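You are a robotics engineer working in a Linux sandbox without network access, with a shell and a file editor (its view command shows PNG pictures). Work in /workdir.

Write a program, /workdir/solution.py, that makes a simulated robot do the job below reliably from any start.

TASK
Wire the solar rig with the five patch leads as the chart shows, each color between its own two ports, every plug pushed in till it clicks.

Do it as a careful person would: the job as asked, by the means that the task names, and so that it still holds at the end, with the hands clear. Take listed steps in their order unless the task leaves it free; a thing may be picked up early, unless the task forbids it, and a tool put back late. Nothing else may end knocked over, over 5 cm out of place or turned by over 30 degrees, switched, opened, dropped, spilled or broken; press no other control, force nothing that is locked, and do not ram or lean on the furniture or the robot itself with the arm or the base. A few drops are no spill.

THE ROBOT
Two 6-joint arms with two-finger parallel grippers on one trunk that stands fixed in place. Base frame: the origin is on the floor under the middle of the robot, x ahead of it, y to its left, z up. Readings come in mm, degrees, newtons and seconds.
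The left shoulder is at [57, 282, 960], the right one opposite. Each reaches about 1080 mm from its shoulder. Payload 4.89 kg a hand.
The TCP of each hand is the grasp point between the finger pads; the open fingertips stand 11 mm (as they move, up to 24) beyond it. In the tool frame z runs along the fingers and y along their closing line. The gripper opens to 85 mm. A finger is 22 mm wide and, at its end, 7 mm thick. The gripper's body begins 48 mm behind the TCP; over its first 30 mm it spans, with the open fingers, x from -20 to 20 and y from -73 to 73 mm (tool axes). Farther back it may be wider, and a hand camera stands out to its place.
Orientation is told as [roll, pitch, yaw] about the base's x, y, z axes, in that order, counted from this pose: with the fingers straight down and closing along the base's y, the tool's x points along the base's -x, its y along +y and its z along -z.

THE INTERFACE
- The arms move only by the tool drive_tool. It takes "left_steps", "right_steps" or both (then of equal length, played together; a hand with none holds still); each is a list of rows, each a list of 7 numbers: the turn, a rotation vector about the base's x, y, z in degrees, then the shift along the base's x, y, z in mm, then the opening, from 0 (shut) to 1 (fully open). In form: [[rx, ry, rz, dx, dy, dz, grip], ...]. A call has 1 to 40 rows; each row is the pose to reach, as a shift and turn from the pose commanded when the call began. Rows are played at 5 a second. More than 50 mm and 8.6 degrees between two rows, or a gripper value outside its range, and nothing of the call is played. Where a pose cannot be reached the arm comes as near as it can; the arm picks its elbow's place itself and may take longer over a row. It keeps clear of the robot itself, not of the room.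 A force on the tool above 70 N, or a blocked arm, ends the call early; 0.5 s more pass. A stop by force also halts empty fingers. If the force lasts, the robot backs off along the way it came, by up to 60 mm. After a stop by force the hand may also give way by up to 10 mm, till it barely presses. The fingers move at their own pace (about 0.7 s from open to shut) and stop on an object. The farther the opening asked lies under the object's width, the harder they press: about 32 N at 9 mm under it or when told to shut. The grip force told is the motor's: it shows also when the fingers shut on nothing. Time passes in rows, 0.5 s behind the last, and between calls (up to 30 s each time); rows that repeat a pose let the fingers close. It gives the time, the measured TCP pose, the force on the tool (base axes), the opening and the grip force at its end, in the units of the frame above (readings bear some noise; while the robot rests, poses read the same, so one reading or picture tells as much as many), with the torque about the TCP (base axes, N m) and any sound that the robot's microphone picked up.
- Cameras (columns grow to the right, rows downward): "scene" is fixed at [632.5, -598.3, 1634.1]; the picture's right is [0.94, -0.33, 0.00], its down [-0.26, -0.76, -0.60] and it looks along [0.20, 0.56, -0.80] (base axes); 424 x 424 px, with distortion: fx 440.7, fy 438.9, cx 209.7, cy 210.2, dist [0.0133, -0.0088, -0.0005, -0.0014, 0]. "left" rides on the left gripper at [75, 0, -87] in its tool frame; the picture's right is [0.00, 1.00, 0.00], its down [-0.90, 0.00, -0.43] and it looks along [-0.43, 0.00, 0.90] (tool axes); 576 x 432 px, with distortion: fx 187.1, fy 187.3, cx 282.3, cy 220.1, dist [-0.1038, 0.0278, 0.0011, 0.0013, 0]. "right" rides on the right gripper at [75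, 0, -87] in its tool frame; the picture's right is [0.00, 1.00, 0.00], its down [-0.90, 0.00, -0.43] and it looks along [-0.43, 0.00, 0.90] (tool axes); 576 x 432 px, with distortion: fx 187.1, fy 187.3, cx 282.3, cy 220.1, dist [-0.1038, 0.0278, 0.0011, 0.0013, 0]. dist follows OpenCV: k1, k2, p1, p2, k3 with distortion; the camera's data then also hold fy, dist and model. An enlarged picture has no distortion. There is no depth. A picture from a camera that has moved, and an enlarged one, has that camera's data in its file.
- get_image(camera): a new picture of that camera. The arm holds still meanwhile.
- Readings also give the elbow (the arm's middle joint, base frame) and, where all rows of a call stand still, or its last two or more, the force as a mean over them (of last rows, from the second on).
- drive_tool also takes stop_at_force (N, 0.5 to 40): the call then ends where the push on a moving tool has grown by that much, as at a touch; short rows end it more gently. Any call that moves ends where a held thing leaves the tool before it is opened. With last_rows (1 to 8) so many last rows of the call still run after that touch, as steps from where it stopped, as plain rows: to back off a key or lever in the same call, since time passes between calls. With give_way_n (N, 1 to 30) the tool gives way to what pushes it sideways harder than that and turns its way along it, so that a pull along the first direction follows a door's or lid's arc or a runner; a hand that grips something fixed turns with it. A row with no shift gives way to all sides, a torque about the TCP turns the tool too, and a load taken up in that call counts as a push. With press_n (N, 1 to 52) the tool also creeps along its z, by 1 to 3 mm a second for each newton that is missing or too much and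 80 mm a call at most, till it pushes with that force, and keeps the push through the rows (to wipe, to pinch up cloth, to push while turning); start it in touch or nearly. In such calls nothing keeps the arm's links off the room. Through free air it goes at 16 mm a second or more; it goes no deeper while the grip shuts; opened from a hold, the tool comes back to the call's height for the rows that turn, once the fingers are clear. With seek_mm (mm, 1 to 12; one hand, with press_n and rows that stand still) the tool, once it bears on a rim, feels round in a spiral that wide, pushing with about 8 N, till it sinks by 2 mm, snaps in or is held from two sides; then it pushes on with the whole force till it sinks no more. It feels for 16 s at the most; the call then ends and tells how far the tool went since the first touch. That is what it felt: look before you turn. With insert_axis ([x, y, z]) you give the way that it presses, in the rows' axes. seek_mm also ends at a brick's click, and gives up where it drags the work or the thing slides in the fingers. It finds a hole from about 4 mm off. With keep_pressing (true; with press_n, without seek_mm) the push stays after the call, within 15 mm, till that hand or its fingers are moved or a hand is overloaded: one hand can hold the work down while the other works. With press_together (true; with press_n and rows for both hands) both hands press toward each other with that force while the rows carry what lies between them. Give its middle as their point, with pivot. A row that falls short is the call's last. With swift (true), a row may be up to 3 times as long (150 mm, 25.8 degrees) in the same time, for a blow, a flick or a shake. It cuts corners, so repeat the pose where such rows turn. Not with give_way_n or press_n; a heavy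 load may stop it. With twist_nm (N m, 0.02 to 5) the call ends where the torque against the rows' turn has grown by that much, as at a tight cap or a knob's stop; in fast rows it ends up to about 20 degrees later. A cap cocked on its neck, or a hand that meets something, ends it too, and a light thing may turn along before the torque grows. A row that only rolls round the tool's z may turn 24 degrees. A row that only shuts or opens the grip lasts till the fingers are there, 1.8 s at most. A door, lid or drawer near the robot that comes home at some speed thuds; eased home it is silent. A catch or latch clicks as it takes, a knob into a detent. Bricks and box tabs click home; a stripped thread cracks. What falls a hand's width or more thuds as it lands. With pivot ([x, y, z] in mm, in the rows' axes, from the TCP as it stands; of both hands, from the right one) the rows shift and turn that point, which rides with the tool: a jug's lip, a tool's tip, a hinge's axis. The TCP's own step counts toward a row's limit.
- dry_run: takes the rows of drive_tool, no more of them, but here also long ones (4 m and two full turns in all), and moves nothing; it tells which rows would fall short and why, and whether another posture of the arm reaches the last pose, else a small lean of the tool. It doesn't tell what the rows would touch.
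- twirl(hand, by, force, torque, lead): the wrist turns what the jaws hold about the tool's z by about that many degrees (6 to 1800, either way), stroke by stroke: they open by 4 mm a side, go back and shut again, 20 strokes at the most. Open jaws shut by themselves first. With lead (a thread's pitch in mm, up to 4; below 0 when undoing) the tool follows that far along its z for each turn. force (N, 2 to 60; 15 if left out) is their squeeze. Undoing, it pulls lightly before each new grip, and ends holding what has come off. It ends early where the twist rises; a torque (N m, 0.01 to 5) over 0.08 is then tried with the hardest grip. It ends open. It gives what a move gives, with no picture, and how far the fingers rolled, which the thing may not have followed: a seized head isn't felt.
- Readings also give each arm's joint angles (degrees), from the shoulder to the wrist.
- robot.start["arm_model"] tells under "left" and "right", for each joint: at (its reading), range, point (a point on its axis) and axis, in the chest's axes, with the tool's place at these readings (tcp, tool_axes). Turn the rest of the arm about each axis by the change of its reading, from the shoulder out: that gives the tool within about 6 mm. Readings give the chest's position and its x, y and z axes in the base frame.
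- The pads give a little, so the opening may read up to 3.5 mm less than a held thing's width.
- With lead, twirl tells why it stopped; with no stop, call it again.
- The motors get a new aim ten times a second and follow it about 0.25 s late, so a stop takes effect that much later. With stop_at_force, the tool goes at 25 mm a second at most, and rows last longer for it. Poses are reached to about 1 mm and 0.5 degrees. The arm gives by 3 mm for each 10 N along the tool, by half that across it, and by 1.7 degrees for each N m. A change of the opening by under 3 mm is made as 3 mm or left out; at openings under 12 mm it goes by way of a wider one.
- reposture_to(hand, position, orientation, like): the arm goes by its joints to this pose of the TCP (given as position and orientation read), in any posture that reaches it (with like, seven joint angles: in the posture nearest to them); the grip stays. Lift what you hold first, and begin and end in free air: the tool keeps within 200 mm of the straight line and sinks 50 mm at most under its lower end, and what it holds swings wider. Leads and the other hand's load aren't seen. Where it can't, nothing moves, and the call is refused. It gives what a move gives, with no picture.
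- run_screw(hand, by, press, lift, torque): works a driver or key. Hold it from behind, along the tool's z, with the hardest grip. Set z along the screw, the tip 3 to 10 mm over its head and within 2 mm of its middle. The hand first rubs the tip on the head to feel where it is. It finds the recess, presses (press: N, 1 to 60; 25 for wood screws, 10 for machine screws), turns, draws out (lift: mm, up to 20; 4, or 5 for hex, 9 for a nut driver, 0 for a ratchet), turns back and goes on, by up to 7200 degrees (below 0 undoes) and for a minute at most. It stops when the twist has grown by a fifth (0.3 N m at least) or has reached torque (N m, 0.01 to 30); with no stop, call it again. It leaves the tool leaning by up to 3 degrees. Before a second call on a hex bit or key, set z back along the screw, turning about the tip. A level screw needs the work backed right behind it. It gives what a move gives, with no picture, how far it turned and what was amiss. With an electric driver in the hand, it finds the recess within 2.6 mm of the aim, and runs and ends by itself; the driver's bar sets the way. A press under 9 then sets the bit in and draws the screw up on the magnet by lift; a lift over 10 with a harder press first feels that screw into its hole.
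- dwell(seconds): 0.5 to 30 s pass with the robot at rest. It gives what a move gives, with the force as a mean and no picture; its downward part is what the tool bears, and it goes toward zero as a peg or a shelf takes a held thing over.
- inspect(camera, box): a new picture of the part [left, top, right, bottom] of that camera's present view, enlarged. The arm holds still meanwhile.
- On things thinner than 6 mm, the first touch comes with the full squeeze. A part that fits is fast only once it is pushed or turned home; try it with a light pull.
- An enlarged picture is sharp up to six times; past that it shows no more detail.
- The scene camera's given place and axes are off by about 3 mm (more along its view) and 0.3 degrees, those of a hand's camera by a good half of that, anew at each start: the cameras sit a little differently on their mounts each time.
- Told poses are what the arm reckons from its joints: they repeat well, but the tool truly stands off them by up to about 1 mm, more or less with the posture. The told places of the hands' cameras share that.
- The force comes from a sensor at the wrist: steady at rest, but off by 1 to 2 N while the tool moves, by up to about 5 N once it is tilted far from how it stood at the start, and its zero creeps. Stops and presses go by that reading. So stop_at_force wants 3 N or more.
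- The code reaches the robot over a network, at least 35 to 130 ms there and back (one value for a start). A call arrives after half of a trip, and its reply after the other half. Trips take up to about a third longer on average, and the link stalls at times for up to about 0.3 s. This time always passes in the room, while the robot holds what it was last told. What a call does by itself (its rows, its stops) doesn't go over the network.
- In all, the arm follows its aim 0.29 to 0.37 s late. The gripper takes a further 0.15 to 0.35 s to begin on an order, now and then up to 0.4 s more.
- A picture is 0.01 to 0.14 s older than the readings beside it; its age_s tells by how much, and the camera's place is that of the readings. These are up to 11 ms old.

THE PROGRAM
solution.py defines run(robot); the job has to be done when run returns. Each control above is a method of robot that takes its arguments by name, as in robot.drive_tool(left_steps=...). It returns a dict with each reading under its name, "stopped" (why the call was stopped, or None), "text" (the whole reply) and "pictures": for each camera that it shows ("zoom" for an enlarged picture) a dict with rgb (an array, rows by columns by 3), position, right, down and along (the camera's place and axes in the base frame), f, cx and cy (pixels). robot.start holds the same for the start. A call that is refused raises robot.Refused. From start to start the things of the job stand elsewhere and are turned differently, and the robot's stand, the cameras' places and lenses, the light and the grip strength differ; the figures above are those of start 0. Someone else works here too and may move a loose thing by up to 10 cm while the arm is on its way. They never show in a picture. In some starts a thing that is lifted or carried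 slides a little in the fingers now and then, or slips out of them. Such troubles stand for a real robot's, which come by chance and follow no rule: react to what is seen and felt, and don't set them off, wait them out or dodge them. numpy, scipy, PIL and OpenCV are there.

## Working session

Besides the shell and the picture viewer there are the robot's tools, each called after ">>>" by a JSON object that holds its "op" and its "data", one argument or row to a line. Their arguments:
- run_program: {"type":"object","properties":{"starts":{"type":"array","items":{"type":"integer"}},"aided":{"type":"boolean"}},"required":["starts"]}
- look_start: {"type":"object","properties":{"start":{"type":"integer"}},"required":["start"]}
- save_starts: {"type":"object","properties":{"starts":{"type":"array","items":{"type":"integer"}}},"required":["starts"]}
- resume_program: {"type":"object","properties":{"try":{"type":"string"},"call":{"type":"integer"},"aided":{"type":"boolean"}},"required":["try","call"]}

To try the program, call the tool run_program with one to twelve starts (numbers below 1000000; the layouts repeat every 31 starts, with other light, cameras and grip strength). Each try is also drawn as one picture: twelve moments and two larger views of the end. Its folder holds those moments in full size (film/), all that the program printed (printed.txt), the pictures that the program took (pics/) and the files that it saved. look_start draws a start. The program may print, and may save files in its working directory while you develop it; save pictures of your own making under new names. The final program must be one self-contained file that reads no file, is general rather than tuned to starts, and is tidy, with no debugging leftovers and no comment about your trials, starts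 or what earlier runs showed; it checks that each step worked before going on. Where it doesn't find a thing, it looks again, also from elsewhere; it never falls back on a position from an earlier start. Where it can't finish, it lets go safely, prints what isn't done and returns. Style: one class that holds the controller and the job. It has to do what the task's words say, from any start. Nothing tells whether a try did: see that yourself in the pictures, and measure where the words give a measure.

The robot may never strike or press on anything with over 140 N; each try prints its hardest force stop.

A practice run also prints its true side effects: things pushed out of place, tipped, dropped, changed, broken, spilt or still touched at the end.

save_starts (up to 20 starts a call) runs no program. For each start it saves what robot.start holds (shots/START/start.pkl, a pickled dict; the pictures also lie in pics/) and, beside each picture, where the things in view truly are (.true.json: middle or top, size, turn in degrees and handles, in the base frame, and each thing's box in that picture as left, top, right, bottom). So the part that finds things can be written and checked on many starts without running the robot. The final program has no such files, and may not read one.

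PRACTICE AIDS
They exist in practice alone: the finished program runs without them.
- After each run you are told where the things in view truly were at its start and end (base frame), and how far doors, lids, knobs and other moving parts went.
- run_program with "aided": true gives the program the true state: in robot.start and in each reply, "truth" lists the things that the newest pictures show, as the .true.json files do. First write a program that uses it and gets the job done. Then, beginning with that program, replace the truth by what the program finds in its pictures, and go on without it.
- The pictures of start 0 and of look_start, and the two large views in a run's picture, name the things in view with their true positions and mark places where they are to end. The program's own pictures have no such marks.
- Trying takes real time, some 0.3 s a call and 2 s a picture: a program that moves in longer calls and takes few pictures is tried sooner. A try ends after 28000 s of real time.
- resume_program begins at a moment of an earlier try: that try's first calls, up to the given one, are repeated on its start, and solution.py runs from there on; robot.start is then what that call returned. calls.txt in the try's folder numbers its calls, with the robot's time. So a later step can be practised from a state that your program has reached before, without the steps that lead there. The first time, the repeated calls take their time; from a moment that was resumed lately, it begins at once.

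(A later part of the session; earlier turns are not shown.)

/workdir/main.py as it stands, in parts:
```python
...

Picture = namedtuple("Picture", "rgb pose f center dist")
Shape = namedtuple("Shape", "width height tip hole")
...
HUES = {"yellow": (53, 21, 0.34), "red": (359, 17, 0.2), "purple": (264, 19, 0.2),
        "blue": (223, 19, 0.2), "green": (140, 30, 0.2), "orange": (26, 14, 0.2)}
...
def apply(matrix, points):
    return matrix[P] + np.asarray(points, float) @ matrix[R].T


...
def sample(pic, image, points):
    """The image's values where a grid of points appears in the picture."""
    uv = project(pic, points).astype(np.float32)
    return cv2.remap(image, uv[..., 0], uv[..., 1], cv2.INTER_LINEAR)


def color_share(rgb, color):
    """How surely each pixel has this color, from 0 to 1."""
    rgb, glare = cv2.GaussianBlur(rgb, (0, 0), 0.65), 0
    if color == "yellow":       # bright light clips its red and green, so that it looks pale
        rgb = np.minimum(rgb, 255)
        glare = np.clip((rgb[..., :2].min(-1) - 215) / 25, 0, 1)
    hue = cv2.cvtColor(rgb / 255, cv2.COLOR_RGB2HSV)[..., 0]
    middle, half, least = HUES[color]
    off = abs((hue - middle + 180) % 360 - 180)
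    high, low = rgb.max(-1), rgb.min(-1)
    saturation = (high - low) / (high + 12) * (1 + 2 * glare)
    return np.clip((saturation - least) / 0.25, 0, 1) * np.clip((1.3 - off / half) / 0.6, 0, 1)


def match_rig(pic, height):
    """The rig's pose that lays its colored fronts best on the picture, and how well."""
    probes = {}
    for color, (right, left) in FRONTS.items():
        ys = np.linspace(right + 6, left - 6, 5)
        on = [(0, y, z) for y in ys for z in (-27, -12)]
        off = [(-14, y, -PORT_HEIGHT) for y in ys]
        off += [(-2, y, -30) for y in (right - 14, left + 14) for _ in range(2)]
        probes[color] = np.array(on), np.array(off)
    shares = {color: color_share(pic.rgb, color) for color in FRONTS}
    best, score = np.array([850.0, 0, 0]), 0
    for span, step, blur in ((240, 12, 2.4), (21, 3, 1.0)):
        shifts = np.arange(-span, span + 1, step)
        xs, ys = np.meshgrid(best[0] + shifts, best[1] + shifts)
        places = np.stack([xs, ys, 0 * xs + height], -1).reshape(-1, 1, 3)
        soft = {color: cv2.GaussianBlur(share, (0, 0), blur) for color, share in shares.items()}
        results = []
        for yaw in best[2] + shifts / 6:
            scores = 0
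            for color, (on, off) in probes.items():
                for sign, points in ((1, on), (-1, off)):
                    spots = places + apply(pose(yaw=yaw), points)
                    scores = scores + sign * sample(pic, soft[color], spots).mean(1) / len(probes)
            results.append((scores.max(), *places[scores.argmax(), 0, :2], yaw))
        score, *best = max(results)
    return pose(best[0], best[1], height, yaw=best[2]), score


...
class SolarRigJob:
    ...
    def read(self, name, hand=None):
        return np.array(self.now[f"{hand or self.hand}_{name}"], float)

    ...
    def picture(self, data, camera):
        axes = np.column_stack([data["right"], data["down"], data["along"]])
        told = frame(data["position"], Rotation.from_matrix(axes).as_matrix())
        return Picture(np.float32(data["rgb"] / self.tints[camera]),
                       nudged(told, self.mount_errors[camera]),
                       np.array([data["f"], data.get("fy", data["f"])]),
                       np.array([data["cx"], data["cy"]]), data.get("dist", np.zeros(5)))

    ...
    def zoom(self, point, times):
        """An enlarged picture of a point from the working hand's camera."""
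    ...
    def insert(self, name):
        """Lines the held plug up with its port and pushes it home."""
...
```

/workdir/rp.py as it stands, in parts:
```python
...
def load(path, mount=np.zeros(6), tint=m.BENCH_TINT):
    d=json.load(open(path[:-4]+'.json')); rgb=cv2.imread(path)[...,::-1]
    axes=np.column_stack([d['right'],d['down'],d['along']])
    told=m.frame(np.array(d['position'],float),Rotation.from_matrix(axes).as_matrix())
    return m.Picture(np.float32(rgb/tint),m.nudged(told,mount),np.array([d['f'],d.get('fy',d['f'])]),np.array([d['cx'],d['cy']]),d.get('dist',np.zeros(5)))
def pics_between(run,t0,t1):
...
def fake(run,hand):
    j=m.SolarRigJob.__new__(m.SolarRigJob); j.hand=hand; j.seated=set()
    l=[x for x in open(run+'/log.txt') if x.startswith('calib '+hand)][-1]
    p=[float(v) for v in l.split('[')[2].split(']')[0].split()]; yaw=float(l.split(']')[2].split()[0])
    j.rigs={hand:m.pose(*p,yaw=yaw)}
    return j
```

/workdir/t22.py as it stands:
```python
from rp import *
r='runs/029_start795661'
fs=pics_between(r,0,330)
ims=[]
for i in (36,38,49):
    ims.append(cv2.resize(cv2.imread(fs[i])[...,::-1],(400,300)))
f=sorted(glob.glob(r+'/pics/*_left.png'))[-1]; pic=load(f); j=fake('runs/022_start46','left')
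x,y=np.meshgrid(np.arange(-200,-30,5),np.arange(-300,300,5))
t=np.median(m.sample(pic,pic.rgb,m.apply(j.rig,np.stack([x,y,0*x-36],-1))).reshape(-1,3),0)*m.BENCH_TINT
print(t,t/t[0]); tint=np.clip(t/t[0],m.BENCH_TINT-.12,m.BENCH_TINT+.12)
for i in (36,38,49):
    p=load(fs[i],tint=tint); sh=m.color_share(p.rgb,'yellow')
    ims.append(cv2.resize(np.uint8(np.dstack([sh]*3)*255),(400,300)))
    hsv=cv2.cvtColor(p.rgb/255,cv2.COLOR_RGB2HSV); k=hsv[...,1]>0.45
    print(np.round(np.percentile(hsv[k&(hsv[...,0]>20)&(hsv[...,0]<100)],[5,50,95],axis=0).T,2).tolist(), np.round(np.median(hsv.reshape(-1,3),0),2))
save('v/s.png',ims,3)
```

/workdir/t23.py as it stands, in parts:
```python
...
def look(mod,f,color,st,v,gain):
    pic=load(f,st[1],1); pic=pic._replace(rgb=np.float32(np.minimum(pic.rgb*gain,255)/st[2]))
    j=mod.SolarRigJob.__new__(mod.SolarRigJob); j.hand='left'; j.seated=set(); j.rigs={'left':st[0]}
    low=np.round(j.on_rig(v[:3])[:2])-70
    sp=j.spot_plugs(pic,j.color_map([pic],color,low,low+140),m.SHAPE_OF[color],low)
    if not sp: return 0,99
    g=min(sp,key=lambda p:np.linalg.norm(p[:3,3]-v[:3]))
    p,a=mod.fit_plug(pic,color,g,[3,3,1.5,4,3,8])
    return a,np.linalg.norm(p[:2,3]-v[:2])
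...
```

```bash
cd /workdir && cat > t24.py <<'E'
import glob,cv2,numpy as np,sys
rows={}
for d in sorted(glob.glob(sys.argv[1])):
    s=int(d.replace('shots/','start').split('start')[1])
    for h in ('left','right','scene'):
        im=cv2.imread(f'{d}/pics/000_{h}.png')
        if im is None: continue
        g=im[...,1].astype(np.float32); top=im[:200].reshape(-1,3)[:,::-1].astype(float)
        med=np.median(top,0)
        lap=cv2.Laplacian(g,cv2.CV_32F,ksize=1)
        dark=(cv2.GaussianBlur(g,(0,0),3)<np.percentile(g,25))
        rows[s,h]=(np.percentile(top[:,0],75),med[1]/med[0],med[2]/med[0],np.median(abs(lap[dark])),np.percentile(cv2.morphologyEx(cv2.GaussianBlur(g,(0,0),.5),cv2.MORPH_GRADIENT,np.ones((2,2))),99.5)/np.percentile(g,90))
K=[k for k in rows if k[1]!='scene']; A=np.array([rows[k] for k in K])
print(len(K))
for i,n in enumerate(['level','g/r','b/r','grain','sharp']):
    o=np.argsort(A[:,i]); f=lambda js:[f'{K[j][0]}{K[j][1][0]}:{A[j,i]:.3g}' for j in js]
    print(n,'median %.3g'%np.median(A[:,i]),'low',*f(o[:4]),'high',*f(o[::-1][:5]))
E
python3 t24.py 'runs/0*'
```

```text
134
level median 204 low 682011r:153 42l:164 3r:165 46l:167 high 795661l:254 12011r:252 20r:252 15r:251 5l:250
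g/r median 0.89 low 53r:0.81 203425r:0.822 11r:0.824 8r:0.834 high 3l:1.01 12r:0.959 6l:0.959 682011l:0.957 8007r:0.954
b/r median 0.715 low 53r:0.592 22r:0.599 1000r:0.614 11r:0.621 high 3l:0.89 12r:0.837 682011l:0.834 112584r:0.831 52002r:0.824
grain median 3 low 0r:2 1l:2 1r:2 2l:2 high 776728r:5 795661l:5 776728l:5 294293l:5 738834r:5
sharp median 0.405 low 719893l:0.284 21711l:0.296 3002r:0.3 2001l:0.302 high 13r:0.58 4003r:0.572 3r:0.572 30l:0.567 13l:0.549[ WARN:0@1.555] global loadsave.cpp:275 findDecoder imread_('runs/012_start18/pics/000_left.png'): can't open/read file: check file path/integrity
[ WARN:0@1.555] global loadsave.cpp:275 findDecoder imread_('runs/012_start18/pics/000_right.png'): can't open/read file: check file path/integrity
[ WARN:0@1.555] global loadsave.cpp:275 findDecoder imread_('runs/012_start18/pics/000_scene.png'): can't open/read file: check file path/integrity
[ WARN:0@1.555] global loadsave.cpp:275 findDecoder imread_('runs/013_start10/pics/000_left.png'): can't open/read file: check file path/integrity
[ WARN:0@1.555] global loadsave.cpp:275 findDecoder imread_('runs/013_start10/pics/000_right.png'): can't open/read file: check file path/integrity
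[ WARN:0@1.555] global loadsave.cpp:275 findDecoder imread_('runs/013_start10/pics/000_scene.png'): can't open/read file: check file path/integrity
[ WARN:0@2.777] global loadsave.cpp:275 findDecoder imread_('runs/018_start11/pics/000_left.png'): can't open/read file: check file path/integrity
[ WARN:0@2.777] global loadsave.cpp:275 findDecoder imread_('runs/018_start11/pics/000_right.png'): can't open/read file: check file path/integrity
[ WARN:0@2.777] global loadsave.cpp:275 findDecoder imread_('runs/018_start11/pics/000_scene.png'): can't open/read file: check file path/integrity
[ WARN:0@2.777] global loadsave.cpp:275 findDecoder imread_('runs/019_start11/pics/000_left.png'): can't open/read file: check file path/integrity
[ WARN:0@2.777] global loadsave.cpp:275 findDecoder imread_('runs/019_start11/pics/000_right.png'): can't open/read file: check file path/integrity
[ WARN:0@2.777] global loadsave.cpp:275 findDecoder imread_('runs/019_start11/pics/000_scene.png'): can't open/read file: check file path/integrity
[ WARN:0@2.777] global loadsave.cpp:275 findDecoder imread_('runs/020_start11/pics/000_left.png'): can't open/read file: check file path/integrity
[ WARN:0@2.777] global loadsave.cpp:275 findDecoder imread_('runs/020_start11/pics/000_right.png'): can't open/read file: check file path/integrity
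[ WARN:0@2.777] global loadsave.cpp:275 findDecoder imread_('runs/020_start11/pics/000_scene.png'): can't open/read file: check file path/integrity
[ WARN:0@2.777] global loadsave.cpp:275 findDecoder imread_('runs/021_start11/pics/000_left.png'): can't open/read file: check file path/integrity
[ WARN:0@2.777] global loadsave.cpp:275 findDecoder imread_('runs/021_start11/pics/000_right.png'): can't open/read file: check file path/integrity
[ WARN:0@2.777] global loadsave.cpp:275 findDecoder imread_('runs/021_start11/pics/000_scene.png'): can't open/read file: check file path/integrity
[ WARN:0@3.338] global loadsave.cpp:275 findDecoder imread_('runs/024_start11/pics/000_left.png'): can't open/read file: check file path/integrity
[ WARN:0@3.338] global loadsave.cpp:275 findDecoder imread_('runs/024_start11/pics/000_right.png'): can't open/read file: check file path/integrity
[ WARN:0@3.338] global loadsave.cpp:275 findDecoder imread_('runs/024_start11/pics/000_scene.png'): can't open/read file: check file path/integrity
[ WARN:0@4.556] global loadsave.cpp:275 findDecoder imread_('runs/028_start21711/pics/000_left.png'): can't open/read file: check file path/integrity
[ WARN:0@4.556] global loadsave.cpp:275 findDecoder imread_('runs/028_start21711/pics/000_right.png'): can't open/read file: check file path/integrity
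[ WARN:0@4.556] global loadsave.cpp:275 findDecoder imread_('runs/028_start21711/pics/000_scene.png'): can't open/read file: check file path/integrity
```

>>> {"op": "save_starts", "data": {
  "starts": [100,101,102,103,104,105,106,107,108,109,110,111,112,113,114,115,116,117,118,119]
}}

```text
shots/100: start.pkl, pics/000_scene.true.json, pics/000_right.true.json, pics/000_left.true.json
shots/101: start.pkl, pics/000_scene.true.json, pics/000_right.true.json, pics/000_left.true.json
shots/102: start.pkl, pics/000_scene.true.json, pics/000_right.true.json, pics/000_left.true.json
shots/103: start.pkl, pics/000_scene.true.json, pics/000_right.true.json, pics/000_left.true.json
shots/104: start.pkl, pics/000_scene.true.json, pics/000_right.true.json, pics/000_left.true.json
shots/105: start.pkl, pics/000_scene.true.json, pics/000_right.true.json, pics/000_left.true.json
shots/106: start.pkl, pics/000_scene.true.json, pics/000_right.true.json, pics/000_left.true.json
shots/107: start.pkl, pics/000_scene.true.json, pics/000_right.true.json, pics/000_left.true.json
shots/108: start.pkl, pics/000_scene.true.json, pics/000_right.true.json, pics/000_left.true.json
shots/109: start.pkl, pics/000_scene.true.json, pics/000_right.true.json, pics/000_left.true.json
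shots/110: start.pkl, pics/000_scene.true.json, pics/000_right.true.json, pics/000_left.true.json
shots/111: start.pkl, pics/000_scene.true.json, pics/000_right.true.json, pics/000_left.true.json
shots/112: start.pkl, pics/000_scene.true.json, pics/000_right.true.json, pics/000_left.true.json
shots/113: start.pkl, pics/000_scene.true.json, pics/000_right.true.json, pics/000_left.true.json
shots/114: start.pkl, pics/000_scene.true.json, pics/000_right.true.json, pics/000_left.true.json
shots/115: start.pkl, pics/000_scene.true.json, pics/000_right.true.json, pics/000_left.true.json
shots/116: start.pkl, pics/000_scene.true.json, pics/000_right.true.json, pics/000_left.true.json
shots/117: start.pkl, pics/000_scene.true.json, pics/000_right.true.json, pics/000_left.true.json
shots/118: start.pkl, pics/000_scene.true.json, pics/000_right.true.json, pics/000_left.true.json
shots/119: start.pkl, pics/000_scene.true.json, pics/000_right.true.json, pics/000_left.true.json
```

>>> {"op": "save_starts", "data": {
  "starts": [120,121,122,123,124,125,126,127,128,129,130,131,132,133,134,135,136,137,138,139]
}}

```text
shots/120: start.pkl, pics/000_scene.true.json, pics/000_right.true.json, pics/000_left.true.json
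shots/121: start.pkl, pics/000_scene.true.json, pics/000_right.true.json, pics/000_left.true.json
shots/122: start.pkl, pics/000_scene.true.json, pics/000_right.true.json, pics/000_left.true.json
shots/123: start.pkl, pics/000_scene.true.json, pics/000_right.true.json, pics/000_left.true.json
shots/124: start.pkl, pics/000_scene.true.json, pics/000_right.true.json, pics/000_left.true.json
shots/125: start.pkl, pics/000_scene.true.json, pics/000_right.true.json, pics/000_left.true.json
shots/126: start.pkl, pics/000_scene.true.json, pics/000_right.true.json, pics/000_left.true.json
shots/127: start.pkl, pics/000_scene.true.json, pics/000_right.true.json, pics/000_left.true.json
shots/128: start.pkl, pics/000_scene.true.json, pics/000_right.true.json, pics/000_left.true.json
shots/129: start.pkl, pics/000_scene.true.json, pics/000_right.true.json, pics/000_left.true.json
shots/130: start.pkl, pics/000_scene.true.json, pics/000_right.true.json, pics/000_left.true.json
shots/131: start.pkl, pics/000_scene.true.json, pics/000_right.true.json, pics/000_left.true.json
shots/132: start.pkl, pics/000_scene.true.json, pics/000_right.true.json, pics/000_left.true.json
shots/133: start.pkl, pics/000_scene.true.json, pics/000_right.true.json, pics/000_left.true.json
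shots/134: start.pkl, pics/000_scene.true.json, pics/000_right.true.json, pics/000_left.true.json
shots/135: start.pkl, pics/000_scene.true.json, pics/000_right.true.json, pics/000_left.true.json
shots/136: start.pkl, pics/000_scene.true.json, pics/000_right.true.json, pics/000_left.true.json
shots/137: start.pkl, pics/000_scene.true.json, pics/000_right.true.json, pics/000_left.true.json
shots/138: start.pkl, pics/000_scene.true.json, pics/000_right.true.json, pics/000_left.true.json
shots/139: start.pkl, pics/000_scene.true.json, pics/000_right.true.json, pics/000_left.true.json
```

>>> {"op": "save_starts", "data": {
  "starts": [140,141,142,143,144,145,146,147,148,149,150,151,152,153,154,155,156,157,158,159]
}}

```text
shots/140: start.pkl, pics/000_scene.true.json, pics/000_right.true.json, pics/000_left.true.json
shots/141: start.pkl, pics/000_scene.true.json, pics/000_right.true.json, pics/000_left.true.json
shots/142: start.pkl, pics/000_scene.true.json, pics/000_right.true.json, pics/000_left.true.json
shots/143: start.pkl, pics/000_scene.true.json, pics/000_right.true.json, pics/000_left.true.json
shots/144: start.pkl, pics/000_scene.true.json, pics/000_right.true.json, pics/000_left.true.json
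shots/145: start.pkl, pics/000_scene.true.json, pics/000_right.true.json, pics/000_left.true.json
shots/146: start.pkl, pics/000_scene.true.json, pics/000_right.true.json, pics/000_left.true.json
shots/147: start.pkl, pics/000_scene.true.json, pics/000_right.true.json, pics/000_left.true.json
shots/148: start.pkl, pics/000_scene.true.json, pics/000_right.true.json, pics/000_left.true.json
shots/149: start.pkl, pics/000_scene.true.json, pics/000_right.true.json, pics/000_left.true.json
shots/150: start.pkl, pics/000_scene.true.json, pics/000_right.true.json, pics/000_left.true.json
shots/151: start.pkl, pics/000_scene.true.json, pics/000_right.true.json, pics/000_left.true.json
shots/152: start.pkl, pics/000_scene.true.json, pics/000_right.true.json, pics/000_left.true.json
shots/153: start.pkl, pics/000_scene.true.json, pics/000_right.true.json, pics/000_left.true.json
shots/154: start.pkl, pics/000_scene.true.json, pics/000_right.true.json, pics/000_left.true.json
shots/155: start.pkl, pics/000_scene.true.json, pics/000_right.true.json, pics/000_left.true.json
shots/156: start.pkl, pics/000_scene.true.json, pics/000_right.true.json, pics/000_left.true.json
shots/157: start.pkl, pics/000_scene.true.json, pics/000_right.true.json, pics/000_left.true.json
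shots/158: start.pkl, pics/000_scene.true.json, pics/000_right.true.json, pics/000_left.true.json
shots/159: start.pkl, pics/000_scene.true.json, pics/000_right.true.json, pics/000_left.true.json
```

>>> {"op": "save_starts", "data": {
  "starts": [160,161,162,163,164,165,166,167,168,169,170,171,172,173,174,175,176,177,178,179]
}}

```text
shots/160: start.pkl, pics/000_scene.true.json, pics/000_right.true.json, pics/000_left.true.json
shots/161: start.pkl, pics/000_scene.true.json, pics/000_right.true.json, pics/000_left.true.json
shots/162: start.pkl, pics/000_scene.true.json, pics/000_right.true.json, pics/000_left.true.json
shots/163: start.pkl, pics/000_scene.true.json, pics/000_right.true.json, pics/000_left.true.json
shots/164: start.pkl, pics/000_scene.true.json, pics/000_right.true.json, pics/000_left.true.json
shots/165: start.pkl, pics/000_scene.true.json, pics/000_right.true.json, pics/000_left.true.json
shots/166: start.pkl, pics/000_scene.true.json, pics/000_right.true.json, pics/000_left.true.json
shots/167: start.pkl, pics/000_scene.true.json, pics/000_right.true.json, pics/000_left.true.json
shots/168: start.pkl, pics/000_scene.true.json, pics/000_right.true.json, pics/000_left.true.json
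shots/169: start.pkl, pics/000_scene.true.json, pics/000_right.true.json, pics/000_left.true.json
shots/170: start.pkl, pics/000_scene.true.json, pics/000_right.true.json, pics/000_left.true.json
shots/171: start.pkl, pics/000_scene.true.json, pics/000_right.true.json, pics/000_left.true.json
shots/172: start.pkl, pics/000_scene.true.json, pics/000_right.true.json, pics/000_left.true.json
shots/173: start.pkl, pics/000_scene.true.json, pics/000_right.true.json, pics/000_left.true.json
shots/174: start.pkl, pics/000_scene.true.json, pics/000_right.true.json, pics/000_left.true.json
shots/175: start.pkl, pics/000_scene.true.json, pics/000_right.true.json, pics/000_left.true.json
shots/176: start.pkl, pics/000_scene.true.json, pics/000_right.true.json, pics/000_left.true.json
shots/177: start.pkl, pics/000_scene.true.json, pics/000_right.true.json, pics/000_left.true.json
shots/178: start.pkl, pics/000_scene.true.json, pics/000_right.true.json, pics/000_left.true.json
shots/179: start.pkl, pics/000_scene.true.json, pics/000_right.true.json, pics/000_left.true.json
```

>>> {"op": "save_starts", "data": {
  "starts": [180,181,182,183,184,185,186,187,188,189,190,191,192,193,194,195,196,197,198,199]
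}}

```text
shots/180: start.pkl, pics/000_scene.true.json, pics/000_right.true.json, pics/000_left.true.json
shots/181: start.pkl, pics/000_scene.true.json, pics/000_right.true.json, pics/000_left.true.json
shots/182: start.pkl, pics/000_scene.true.json, pics/000_right.true.json, pics/000_left.true.json
shots/183: start.pkl, pics/000_scene.true.json, pics/000_right.true.json, pics/000_left.true.json
shots/184: start.pkl, pics/000_scene.true.json, pics/000_right.true.json, pics/000_left.true.json
shots/185: start.pkl, pics/000_scene.true.json, pics/000_right.true.json, pics/000_left.true.json
shots/186: start.pkl, pics/000_scene.true.json, pics/000_right.true.json, pics/000_left.true.json
shots/187: start.pkl, pics/000_scene.true.json, pics/000_right.true.json, pics/000_left.true.json
shots/188: start.pkl, pics/000_scene.true.json, pics/000_right.true.json, pics/000_left.true.json
shots/189: start.pkl, pics/000_scene.true.json, pics/000_right.true.json, pics/000_left.true.json
shots/190: start.pkl, pics/000_scene.true.json, pics/000_right.true.json, pics/000_left.true.json
shots/191: start.pkl, pics/000_scene.true.json, pics/000_right.true.json, pics/000_left.true.json
shots/192: start.pkl, pics/000_scene.true.json, pics/000_right.true.json, pics/000_left.true.json
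shots/193: start.pkl, pics/000_scene.true.json, pics/000_right.true.json, pics/000_left.true.json
shots/194: start.pkl, pics/000_scene.true.json, pics/000_right.true.json, pics/000_left.true.json
shots/195: start.pkl, pics/000_scene.true.json, pics/000_right.true.json, pics/000_left.true.json
shots/196: start.pkl, pics/000_scene.true.json, pics/000_right.true.json, pics/000_left.true.json
shots/197: start.pkl, pics/000_scene.true.json, pics/000_right.true.json, pics/000_left.true.json
shots/198: start.pkl, pics/000_scene.true.json, pics/000_right.true.json, pics/000_left.true.json
shots/199: start.pkl, pics/000_scene.true.json, pics/000_right.true.json, pics/000_left.true.json
```

>>> {"op": "save_starts", "data": {
  "starts": [200,201,202,203,204,205,206,207,208,209,210,211,212,213,214,215,216,217,218,219]
}}

```text
shots/200: start.pkl, pics/000_scene.true.json, pics/000_right.true.json, pics/000_left.true.json
shots/201: start.pkl, pics/000_scene.true.json, pics/000_right.true.json, pics/000_left.true.json
shots/202: start.pkl, pics/000_scene.true.json, pics/000_right.true.json, pics/000_left.true.json
shots/203: start.pkl, pics/000_scene.true.json, pics/000_right.true.json, pics/000_left.true.json
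shots/204: start.pkl, pics/000_scene.true.json, pics/000_right.true.json, pics/000_left.true.json
shots/205: start.pkl, pics/000_scene.true.json, pics/000_right.true.json, pics/000_left.true.json
shots/206: start.pkl, pics/000_scene.true.json, pics/000_right.true.json, pics/000_left.true.json
shots/207: start.pkl, pics/000_scene.true.json, pics/000_right.true.json, pics/000_left.true.json
shots/208: start.pkl, pics/000_scene.true.json, pics/000_right.true.json, pics/000_left.true.json
shots/209: start.pkl, pics/000_scene.true.json, pics/000_right.true.json, pics/000_left.true.json
shots/210: start.pkl, pics/000_scene.true.json, pics/000_right.true.json, pics/000_left.true.json
shots/211: start.pkl, pics/000_scene.true.json, pics/000_right.true.json, pics/000_left.true.json
shots/212: start.pkl, pics/000_scene.true.json, pics/000_right.true.json, pics/000_left.true.json
shots/213: start.pkl, pics/000_scene.true.json, pics/000_right.true.json, pics/000_left.true.json
shots/214: start.pkl, pics/000_scene.true.json, pics/000_right.true.json, pics/000_left.true.json
shots/215: start.pkl, pics/000_scene.true.json, pics/000_right.true.json, pics/000_left.true.json
shots/216: start.pkl, pics/000_scene.true.json, pics/000_right.true.json, pics/000_left.true.json
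shots/217: start.pkl, pics/000_scene.true.json, pics/000_right.true.json, pics/000_left.true.json
shots/218: start.pkl, pics/000_scene.true.json, pics/000_right.true.json, pics/000_left.true.json
shots/219: start.pkl, pics/000_scene.true.json, pics/000_right.true.json, pics/000_left.true.json
```

>>> {"op": "save_starts", "data": {
  "starts": [220,221,222,223,224,225,226,227,228,229,230,231,232,233,234,235,236,237,238,239]
}}

```text
shots/220: start.pkl, pics/000_scene.true.json, pics/000_right.true.json, pics/000_left.true.json
shots/221: start.pkl, pics/000_scene.true.json, pics/000_right.true.json, pics/000_left.true.json
shots/222: start.pkl, pics/000_scene.true.json, pics/000_right.true.json, pics/000_left.true.json
shots/223: start.pkl, pics/000_scene.true.json, pics/000_right.true.json, pics/000_left.true.json
shots/224: start.pkl, pics/000_scene.true.json, pics/000_right.true.json, pics/000_left.true.json
shots/225: start.pkl, pics/000_scene.true.json, pics/000_right.true.json, pics/000_left.true.json
shots/226: start.pkl, pics/000_scene.true.json, pics/000_right.true.json, pics/000_left.true.json
shots/227: start.pkl, pics/000_scene.true.json, pics/000_right.true.json, pics/000_left.true.json
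shots/228: start.pkl, pics/000_scene.true.json, pics/000_right.true.json, pics/000_left.true.json
shots/229: start.pkl, pics/000_scene.true.json, pics/000_right.true.json, pics/000_left.true.json
shots/230: start.pkl, pics/000_scene.true.json, pics/000_right.true.json, pics/000_left.true.json
shots/231: start.pkl, pics/000_scene.true.json, pics/000_right.true.json, pics/000_left.true.json
shots/232: start.pkl, pics/000_scene.true.json, pics/000_right.true.json, pics/000_left.true.json
shots/233: start.pkl, pics/000_scene.true.json, pics/000_right.true.json, pics/000_left.true.json
shots/234: start.pkl, pics/000_scene.true.json, pics/000_right.true.json, pics/000_left.true.json
shots/235: start.pkl, pics/000_scene.true.json, pics/000_right.true.json, pics/000_left.true.json
shots/236: start.pkl, pics/000_scene.true.json, pics/000_right.true.json, pics/000_left.true.json
shots/237: start.pkl, pics/000_scene.true.json, pics/000_right.true.json, pics/000_left.true.json
shots/238: start.pkl, pics/000_scene.true.json, pics/000_right.true.json, pics/000_left.true.json
shots/239: start.pkl, pics/000_scene.true.json, pics/000_right.true.json, pics/000_left.true.json
```

```bash
cd /workdir && cat > t24.py <<'E'
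import os
from rp import *
rig={}
for d in sorted(glob.glob('runs/0*')):
    try: rig[int(d.split('start')[1])%31]=fake(d,'left').rig
    except Exception: pass
rows={}; ran=set()
for d in glob.glob('runs/0*')+glob.glob('shots/*'):
    s=int(d.replace('shots/','start').split('start')[1])
    if d.startswith('runs'): ran.add(s)
    for h,sd in (('left',1),('right',-1)):
        f=f'{d}/pics/000_{h}.png'
        if not os.path.exists(f) or s%31 not in rig: continue
        pic=load(f,tint=1)
        x,y=np.meshgrid(np.arange(-260,-40,4),sd*np.arange(0,380,4))
        pts=m.apply(rig[s%31],np.stack([x,y,0*x-36],-1))
        b=m.sample(pic,pic.rgb,pts).reshape(-1,3); ok=b.min(1)>45
        if ok.mean()<.2: continue
        med=np.median(b[ok],0); g=pic.rgb[...,1]
        lap=m.sample(pic,cv2.Laplacian(g,cv2.CV_32F,ksize=1),pts).ravel()[ok]
        sharp=np.percentile(cv2.morphologyEx(cv2.GaussianBlur(g,(0,0),.5),cv2.MORPH_GRADIENT,np.ones((2,2))),99.5)/np.percentile(g,90)
        rows[s,h]=(med[1],med[1]/med[0],med[2]/med[0],100*np.median(abs(lap))/med[1],sharp)
K=list(rows); A=np.array([rows[k] for k in K]); print(len(K), rows[795661,'left'])
for i,n in enumerate(['level','g/r','b/r','grain','sharp']):
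    o=np.argsort(A[:,i]); f=lambda js:[f'{K[j][0]}{K[j][1][0]}{"*"*(K[j][0] in ran)}:{A[j,i]:.3g}' for j in js]
    print(n,'median %.3g'%np.median(A[:,i]),'low',*f(o[:5]),'high',*f(o[::-1][:7]))
E
python3 t24.py
```

```text
402 (np.float32(229.46875), np.float32(0.9318528), np.float32(0.8105647), np.float32(1.5312202), np.float32(0.3690425))
level median 182 low 159l:129 147l:132 13l*:133 7006l*:135 238l:135 high 15r*:251 202l:251 12011r*:243 236r:242 20r*:242 5l*:241 226l:241
g/r median 0.938 low 201l:0.829 239l:0.834 238l:0.859 219l:0.866 139l:0.87 high 157r:1.08 3l*:1.07 4r*:1.03 12r*:1.03 209l:1.02 52002r*:1.01 8007r*:1.01
b/r median 0.811 low 238l:0.643 239l:0.649 219l:0.651 201l:0.672 238r:0.682 high 157r:1.05 3l*:1.01 12r*:0.986 209l:0.98 52002r*:0.954 117r:0.953 4r*:0.935
grain median 1.18 low 294293r*:0.544 212r:0.564 82294l*:0.594 226l:0.598 206l:0.606 high 682011r*:2.63 198r:2.38 104r:2.33 182r:2.31 21711r*:2.29 182l:2.28 124r:2.27
sharp median 0.415 low 215l:0.257 184l:0.274 216r:0.279 119r:0.279 719893l*:0.284 high 173r:0.634 238l:0.629 188r:0.582 13r*:0.58 109r:0.575 4003r*:0.572 3r*:0.572
```

```bash
cd /workdir && cat > t25.py <<'E'
import pickle,sys
from t23 import *
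C=pickle.load(open('v/close.pkl','rb'))
def v1(rgb,color):
    rgb=cv2.GaussianBlur(rgb,(0,0),0.65)
    glare=np.clip((np.sort(rgb,-1)[...,1]-215)/25,0,1)
    clipped=np.clip((rgb.max(-1)-240)/25,0,1)
    hue=cv2.cvtColor((np.minimum(rgb,255) if color=='yellow' else rgb)/255,cv2.COLOR_RGB2HSV)[...,0]
    middle,half,least=m.HUES[color]
    off=abs((hue-middle+180)%360-180)/(half*(1+0.5*clipped))
    high,low=np.minimum(rgb.max(-1),255),rgb.min(-1)
    sat=(high-low)/(high+12)*(1+2*glare)
    return np.clip((sat-least)/0.25,0,1)*np.clip((1.3-off)/0.6,0,1)
def v2(rgb,color):
    rgb=cv2.GaussianBlur(rgb,(0,0),0.65)
    glare=np.clip((np.sort(rgb,-1)[...,1]-215)/25,0,1)
    hue=cv2.cvtColor((np.minimum(rgb,255) if color=='yellow' else rgb)/255,cv2.COLOR_RGB2HSV)[...,0]
    middle,half,least=m.HUES[color]
    off=abs((hue-middle+180)%360-180)/half
    high,low=np.minimum(rgb.max(-1),255),rgb.min(-1)
    sat=(high-low)/(high+12)*(1+2*glare)
    return np.clip((sat-least)/0.25,0,1)*np.clip((1.3-off)/0.6,0,1)
def one(c):
    cv2.setNumThreads(1)
    base=np.median(cv2.imread(c[0])[...,2]); out=[]
    for t in (base,255,310,370):
        for v in (v2,v1):
            m.color_share=v; out.append(look(m,*c,t/base))
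    return c[1],base,out
if __name__=='__main__':
    res=Pool(2).map(one,C)
    for color in m.CHART:
        A=np.array([r[2] for r in res if r[0]==color])
        print(color,len(A),'fails',((A[...,0]<0.5)|(A[...,1]>2)).sum(0),'p90 err',np.round(np.percentile(A[...,1],90,axis=0),1))
E
python3 t25.py; python3 - <<'E'
import sys; sys.path.insert(0,'/workdir')
from rp import *
out=[]
for d in sorted(glob.glob('/workdir/runs/0[12]*')):
    lv=[]
    for f in glob.glob(d+'/pics/*zoom.json'):
        if 560<json.load(open(f))['f']<800:
            im=cv2.imread(f[:-5]+'.png',cv2.IMREAD_REDUCED_COLOR_4); lv.append(np.median(im[...,1]))
    if lv: out.append((int(max(lv)),d.split('start')[1]))
print(sorted(out)[::-1][:12], sorted(out)[:3], len(out))
E
```

```text
yellow 13 fails [0 0 0 0 0 0 0 0] p90 err [0.  0.  0.6 0.6 1.2 1.2 1.5 1.5]
red 20 fails [0 0 0 0 0 0 0 0] p90 err [0.1 0.1 0.1 0.1 0.1 0.1 0.2 0.2]
purple 21 fails [0 0 0 0 0 0 1 0] p90 err [0.1 0.1 0.1 0.1 0.2 0.2 0.7 0.6]
blue 21 fails [ 0  0  0  0  7  0 15  6] p90 err [ 0.1  0.1  0.6  0.6 99.   0.9 99.  99. ]
green 17 fails [ 0  0  0  0  0  0 10  0] p90 err [ 0.1  0.1  0.1  0.1  0.2  0.2 99.   0.2]
[(248, '795661'), (216, '15'), (210, '12011'), (203, '15'), (196, '26'), (194, '9008'), (194, '82294'), (194, '5'), (193, '294293'), (192, '26'), (190, '7'), (189, '25')] [(108, '21711'), (111, '11'), (113, '11')] 83
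```

```bash
cd /workdir && python3 - <<'E'
s=open('main.py').read()
def rep(a,b,n=1):
    global s
    assert s.count(a)==n,(s.count(a),a)
    s=s.replace(a,b)
i=s.index('def color_share'); k=s.index('def match_rig')
s=s[:i]+'''def color_share(pic, color):
    """How surely each pixel has this color, from 0 to 1.

    Where the picture is overexposed, one clipped channel shifts the hue and a second pales it.
    """
    rgb = cv2.GaussianBlur(pic.rgb, (0, 0), 0.65)
    clipped = np.sort(np.clip((rgb / pic.white - 0.86) / 0.1, 0, 1), -1)
    rgb = np.where(clipped[..., 1:2] > 0, np.minimum(rgb, 255), rgb)
    hue = cv2.cvtColor(rgb / 255, cv2.COLOR_RGB2HSV)[..., 0]
    middle, half, least = HUES[color]
    off = abs((hue - middle + 180) % 360 - 180) / (1 + clipped[..., 2] / 2)
    high, low = rgb.max(-1), rgb.min(-1)
    saturation = (high - low) / (high + 12) * (1 + 2 * clipped[..., 1])
    return np.clip((saturation - least) / 0.25, 0, 1) * np.clip((1.3 - off / half) / 0.6, 0, 1)


'''+s[k:]
rep('color_share(pic.rgb, color)','color_share(pic, color)',3)
rep('"rgb pose f center dist"','"rgb white pose f center dist"')
rep('''        return Picture(np.float32(data["rgb"] / self.tints[camera]),
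''','''        tint = self.tints[camera]
        return Picture(np.float32(data["rgb"] / tint), np.float32(255 / tint),
''')
open('main.py','w').write(s)
s=open('rp.py').read()
rep('m.Picture(np.float32(rgb/tint),','m.Picture(np.float32(rgb/tint),np.float32(255/np.asarray(tint)),')
open('rp.py','w').write(s)
s=open('t23.py').read()
rep('/st[2]))','/st[2]),white=np.float32(255/st[2]))')
open('t23.py','w').write(s)
E
python3 t23.py; sed -i 's/color_share(p.rgb/color_share(p/' t22.py; python3 t22.py >/dev/null
```

```text
bench red level [110.   120.55 145.5  177.35 207.  ]
yellow 13 fails [0 0 0 0 1 0 4 0] p90 err [ 0.   0.   0.4  0.5  0.7  1.  99.   1.2]
red 20 fails [0 0 0 0 0 0 0 0] p90 err [0.1 0.1 0.1 0.1 0.1 0.1 0.2 0.2]
purple 21 fails [ 0  0  0  0  0  0  2 12] p90 err [ 0.1  0.1  0.1  0.1  0.2  0.2  0.7 99. ]
blue 21 fails [ 0  0  0  0  7  5 15 16] p90 err [ 0.1  0.1  0.6  0.6 99.  99.  99.  99. ]
green 17 fails [ 0  0  0  0  0  0 10  0] p90 err [ 0.1  0.1  0.1  0.1  0.1  0.1 99.   0.3]
```

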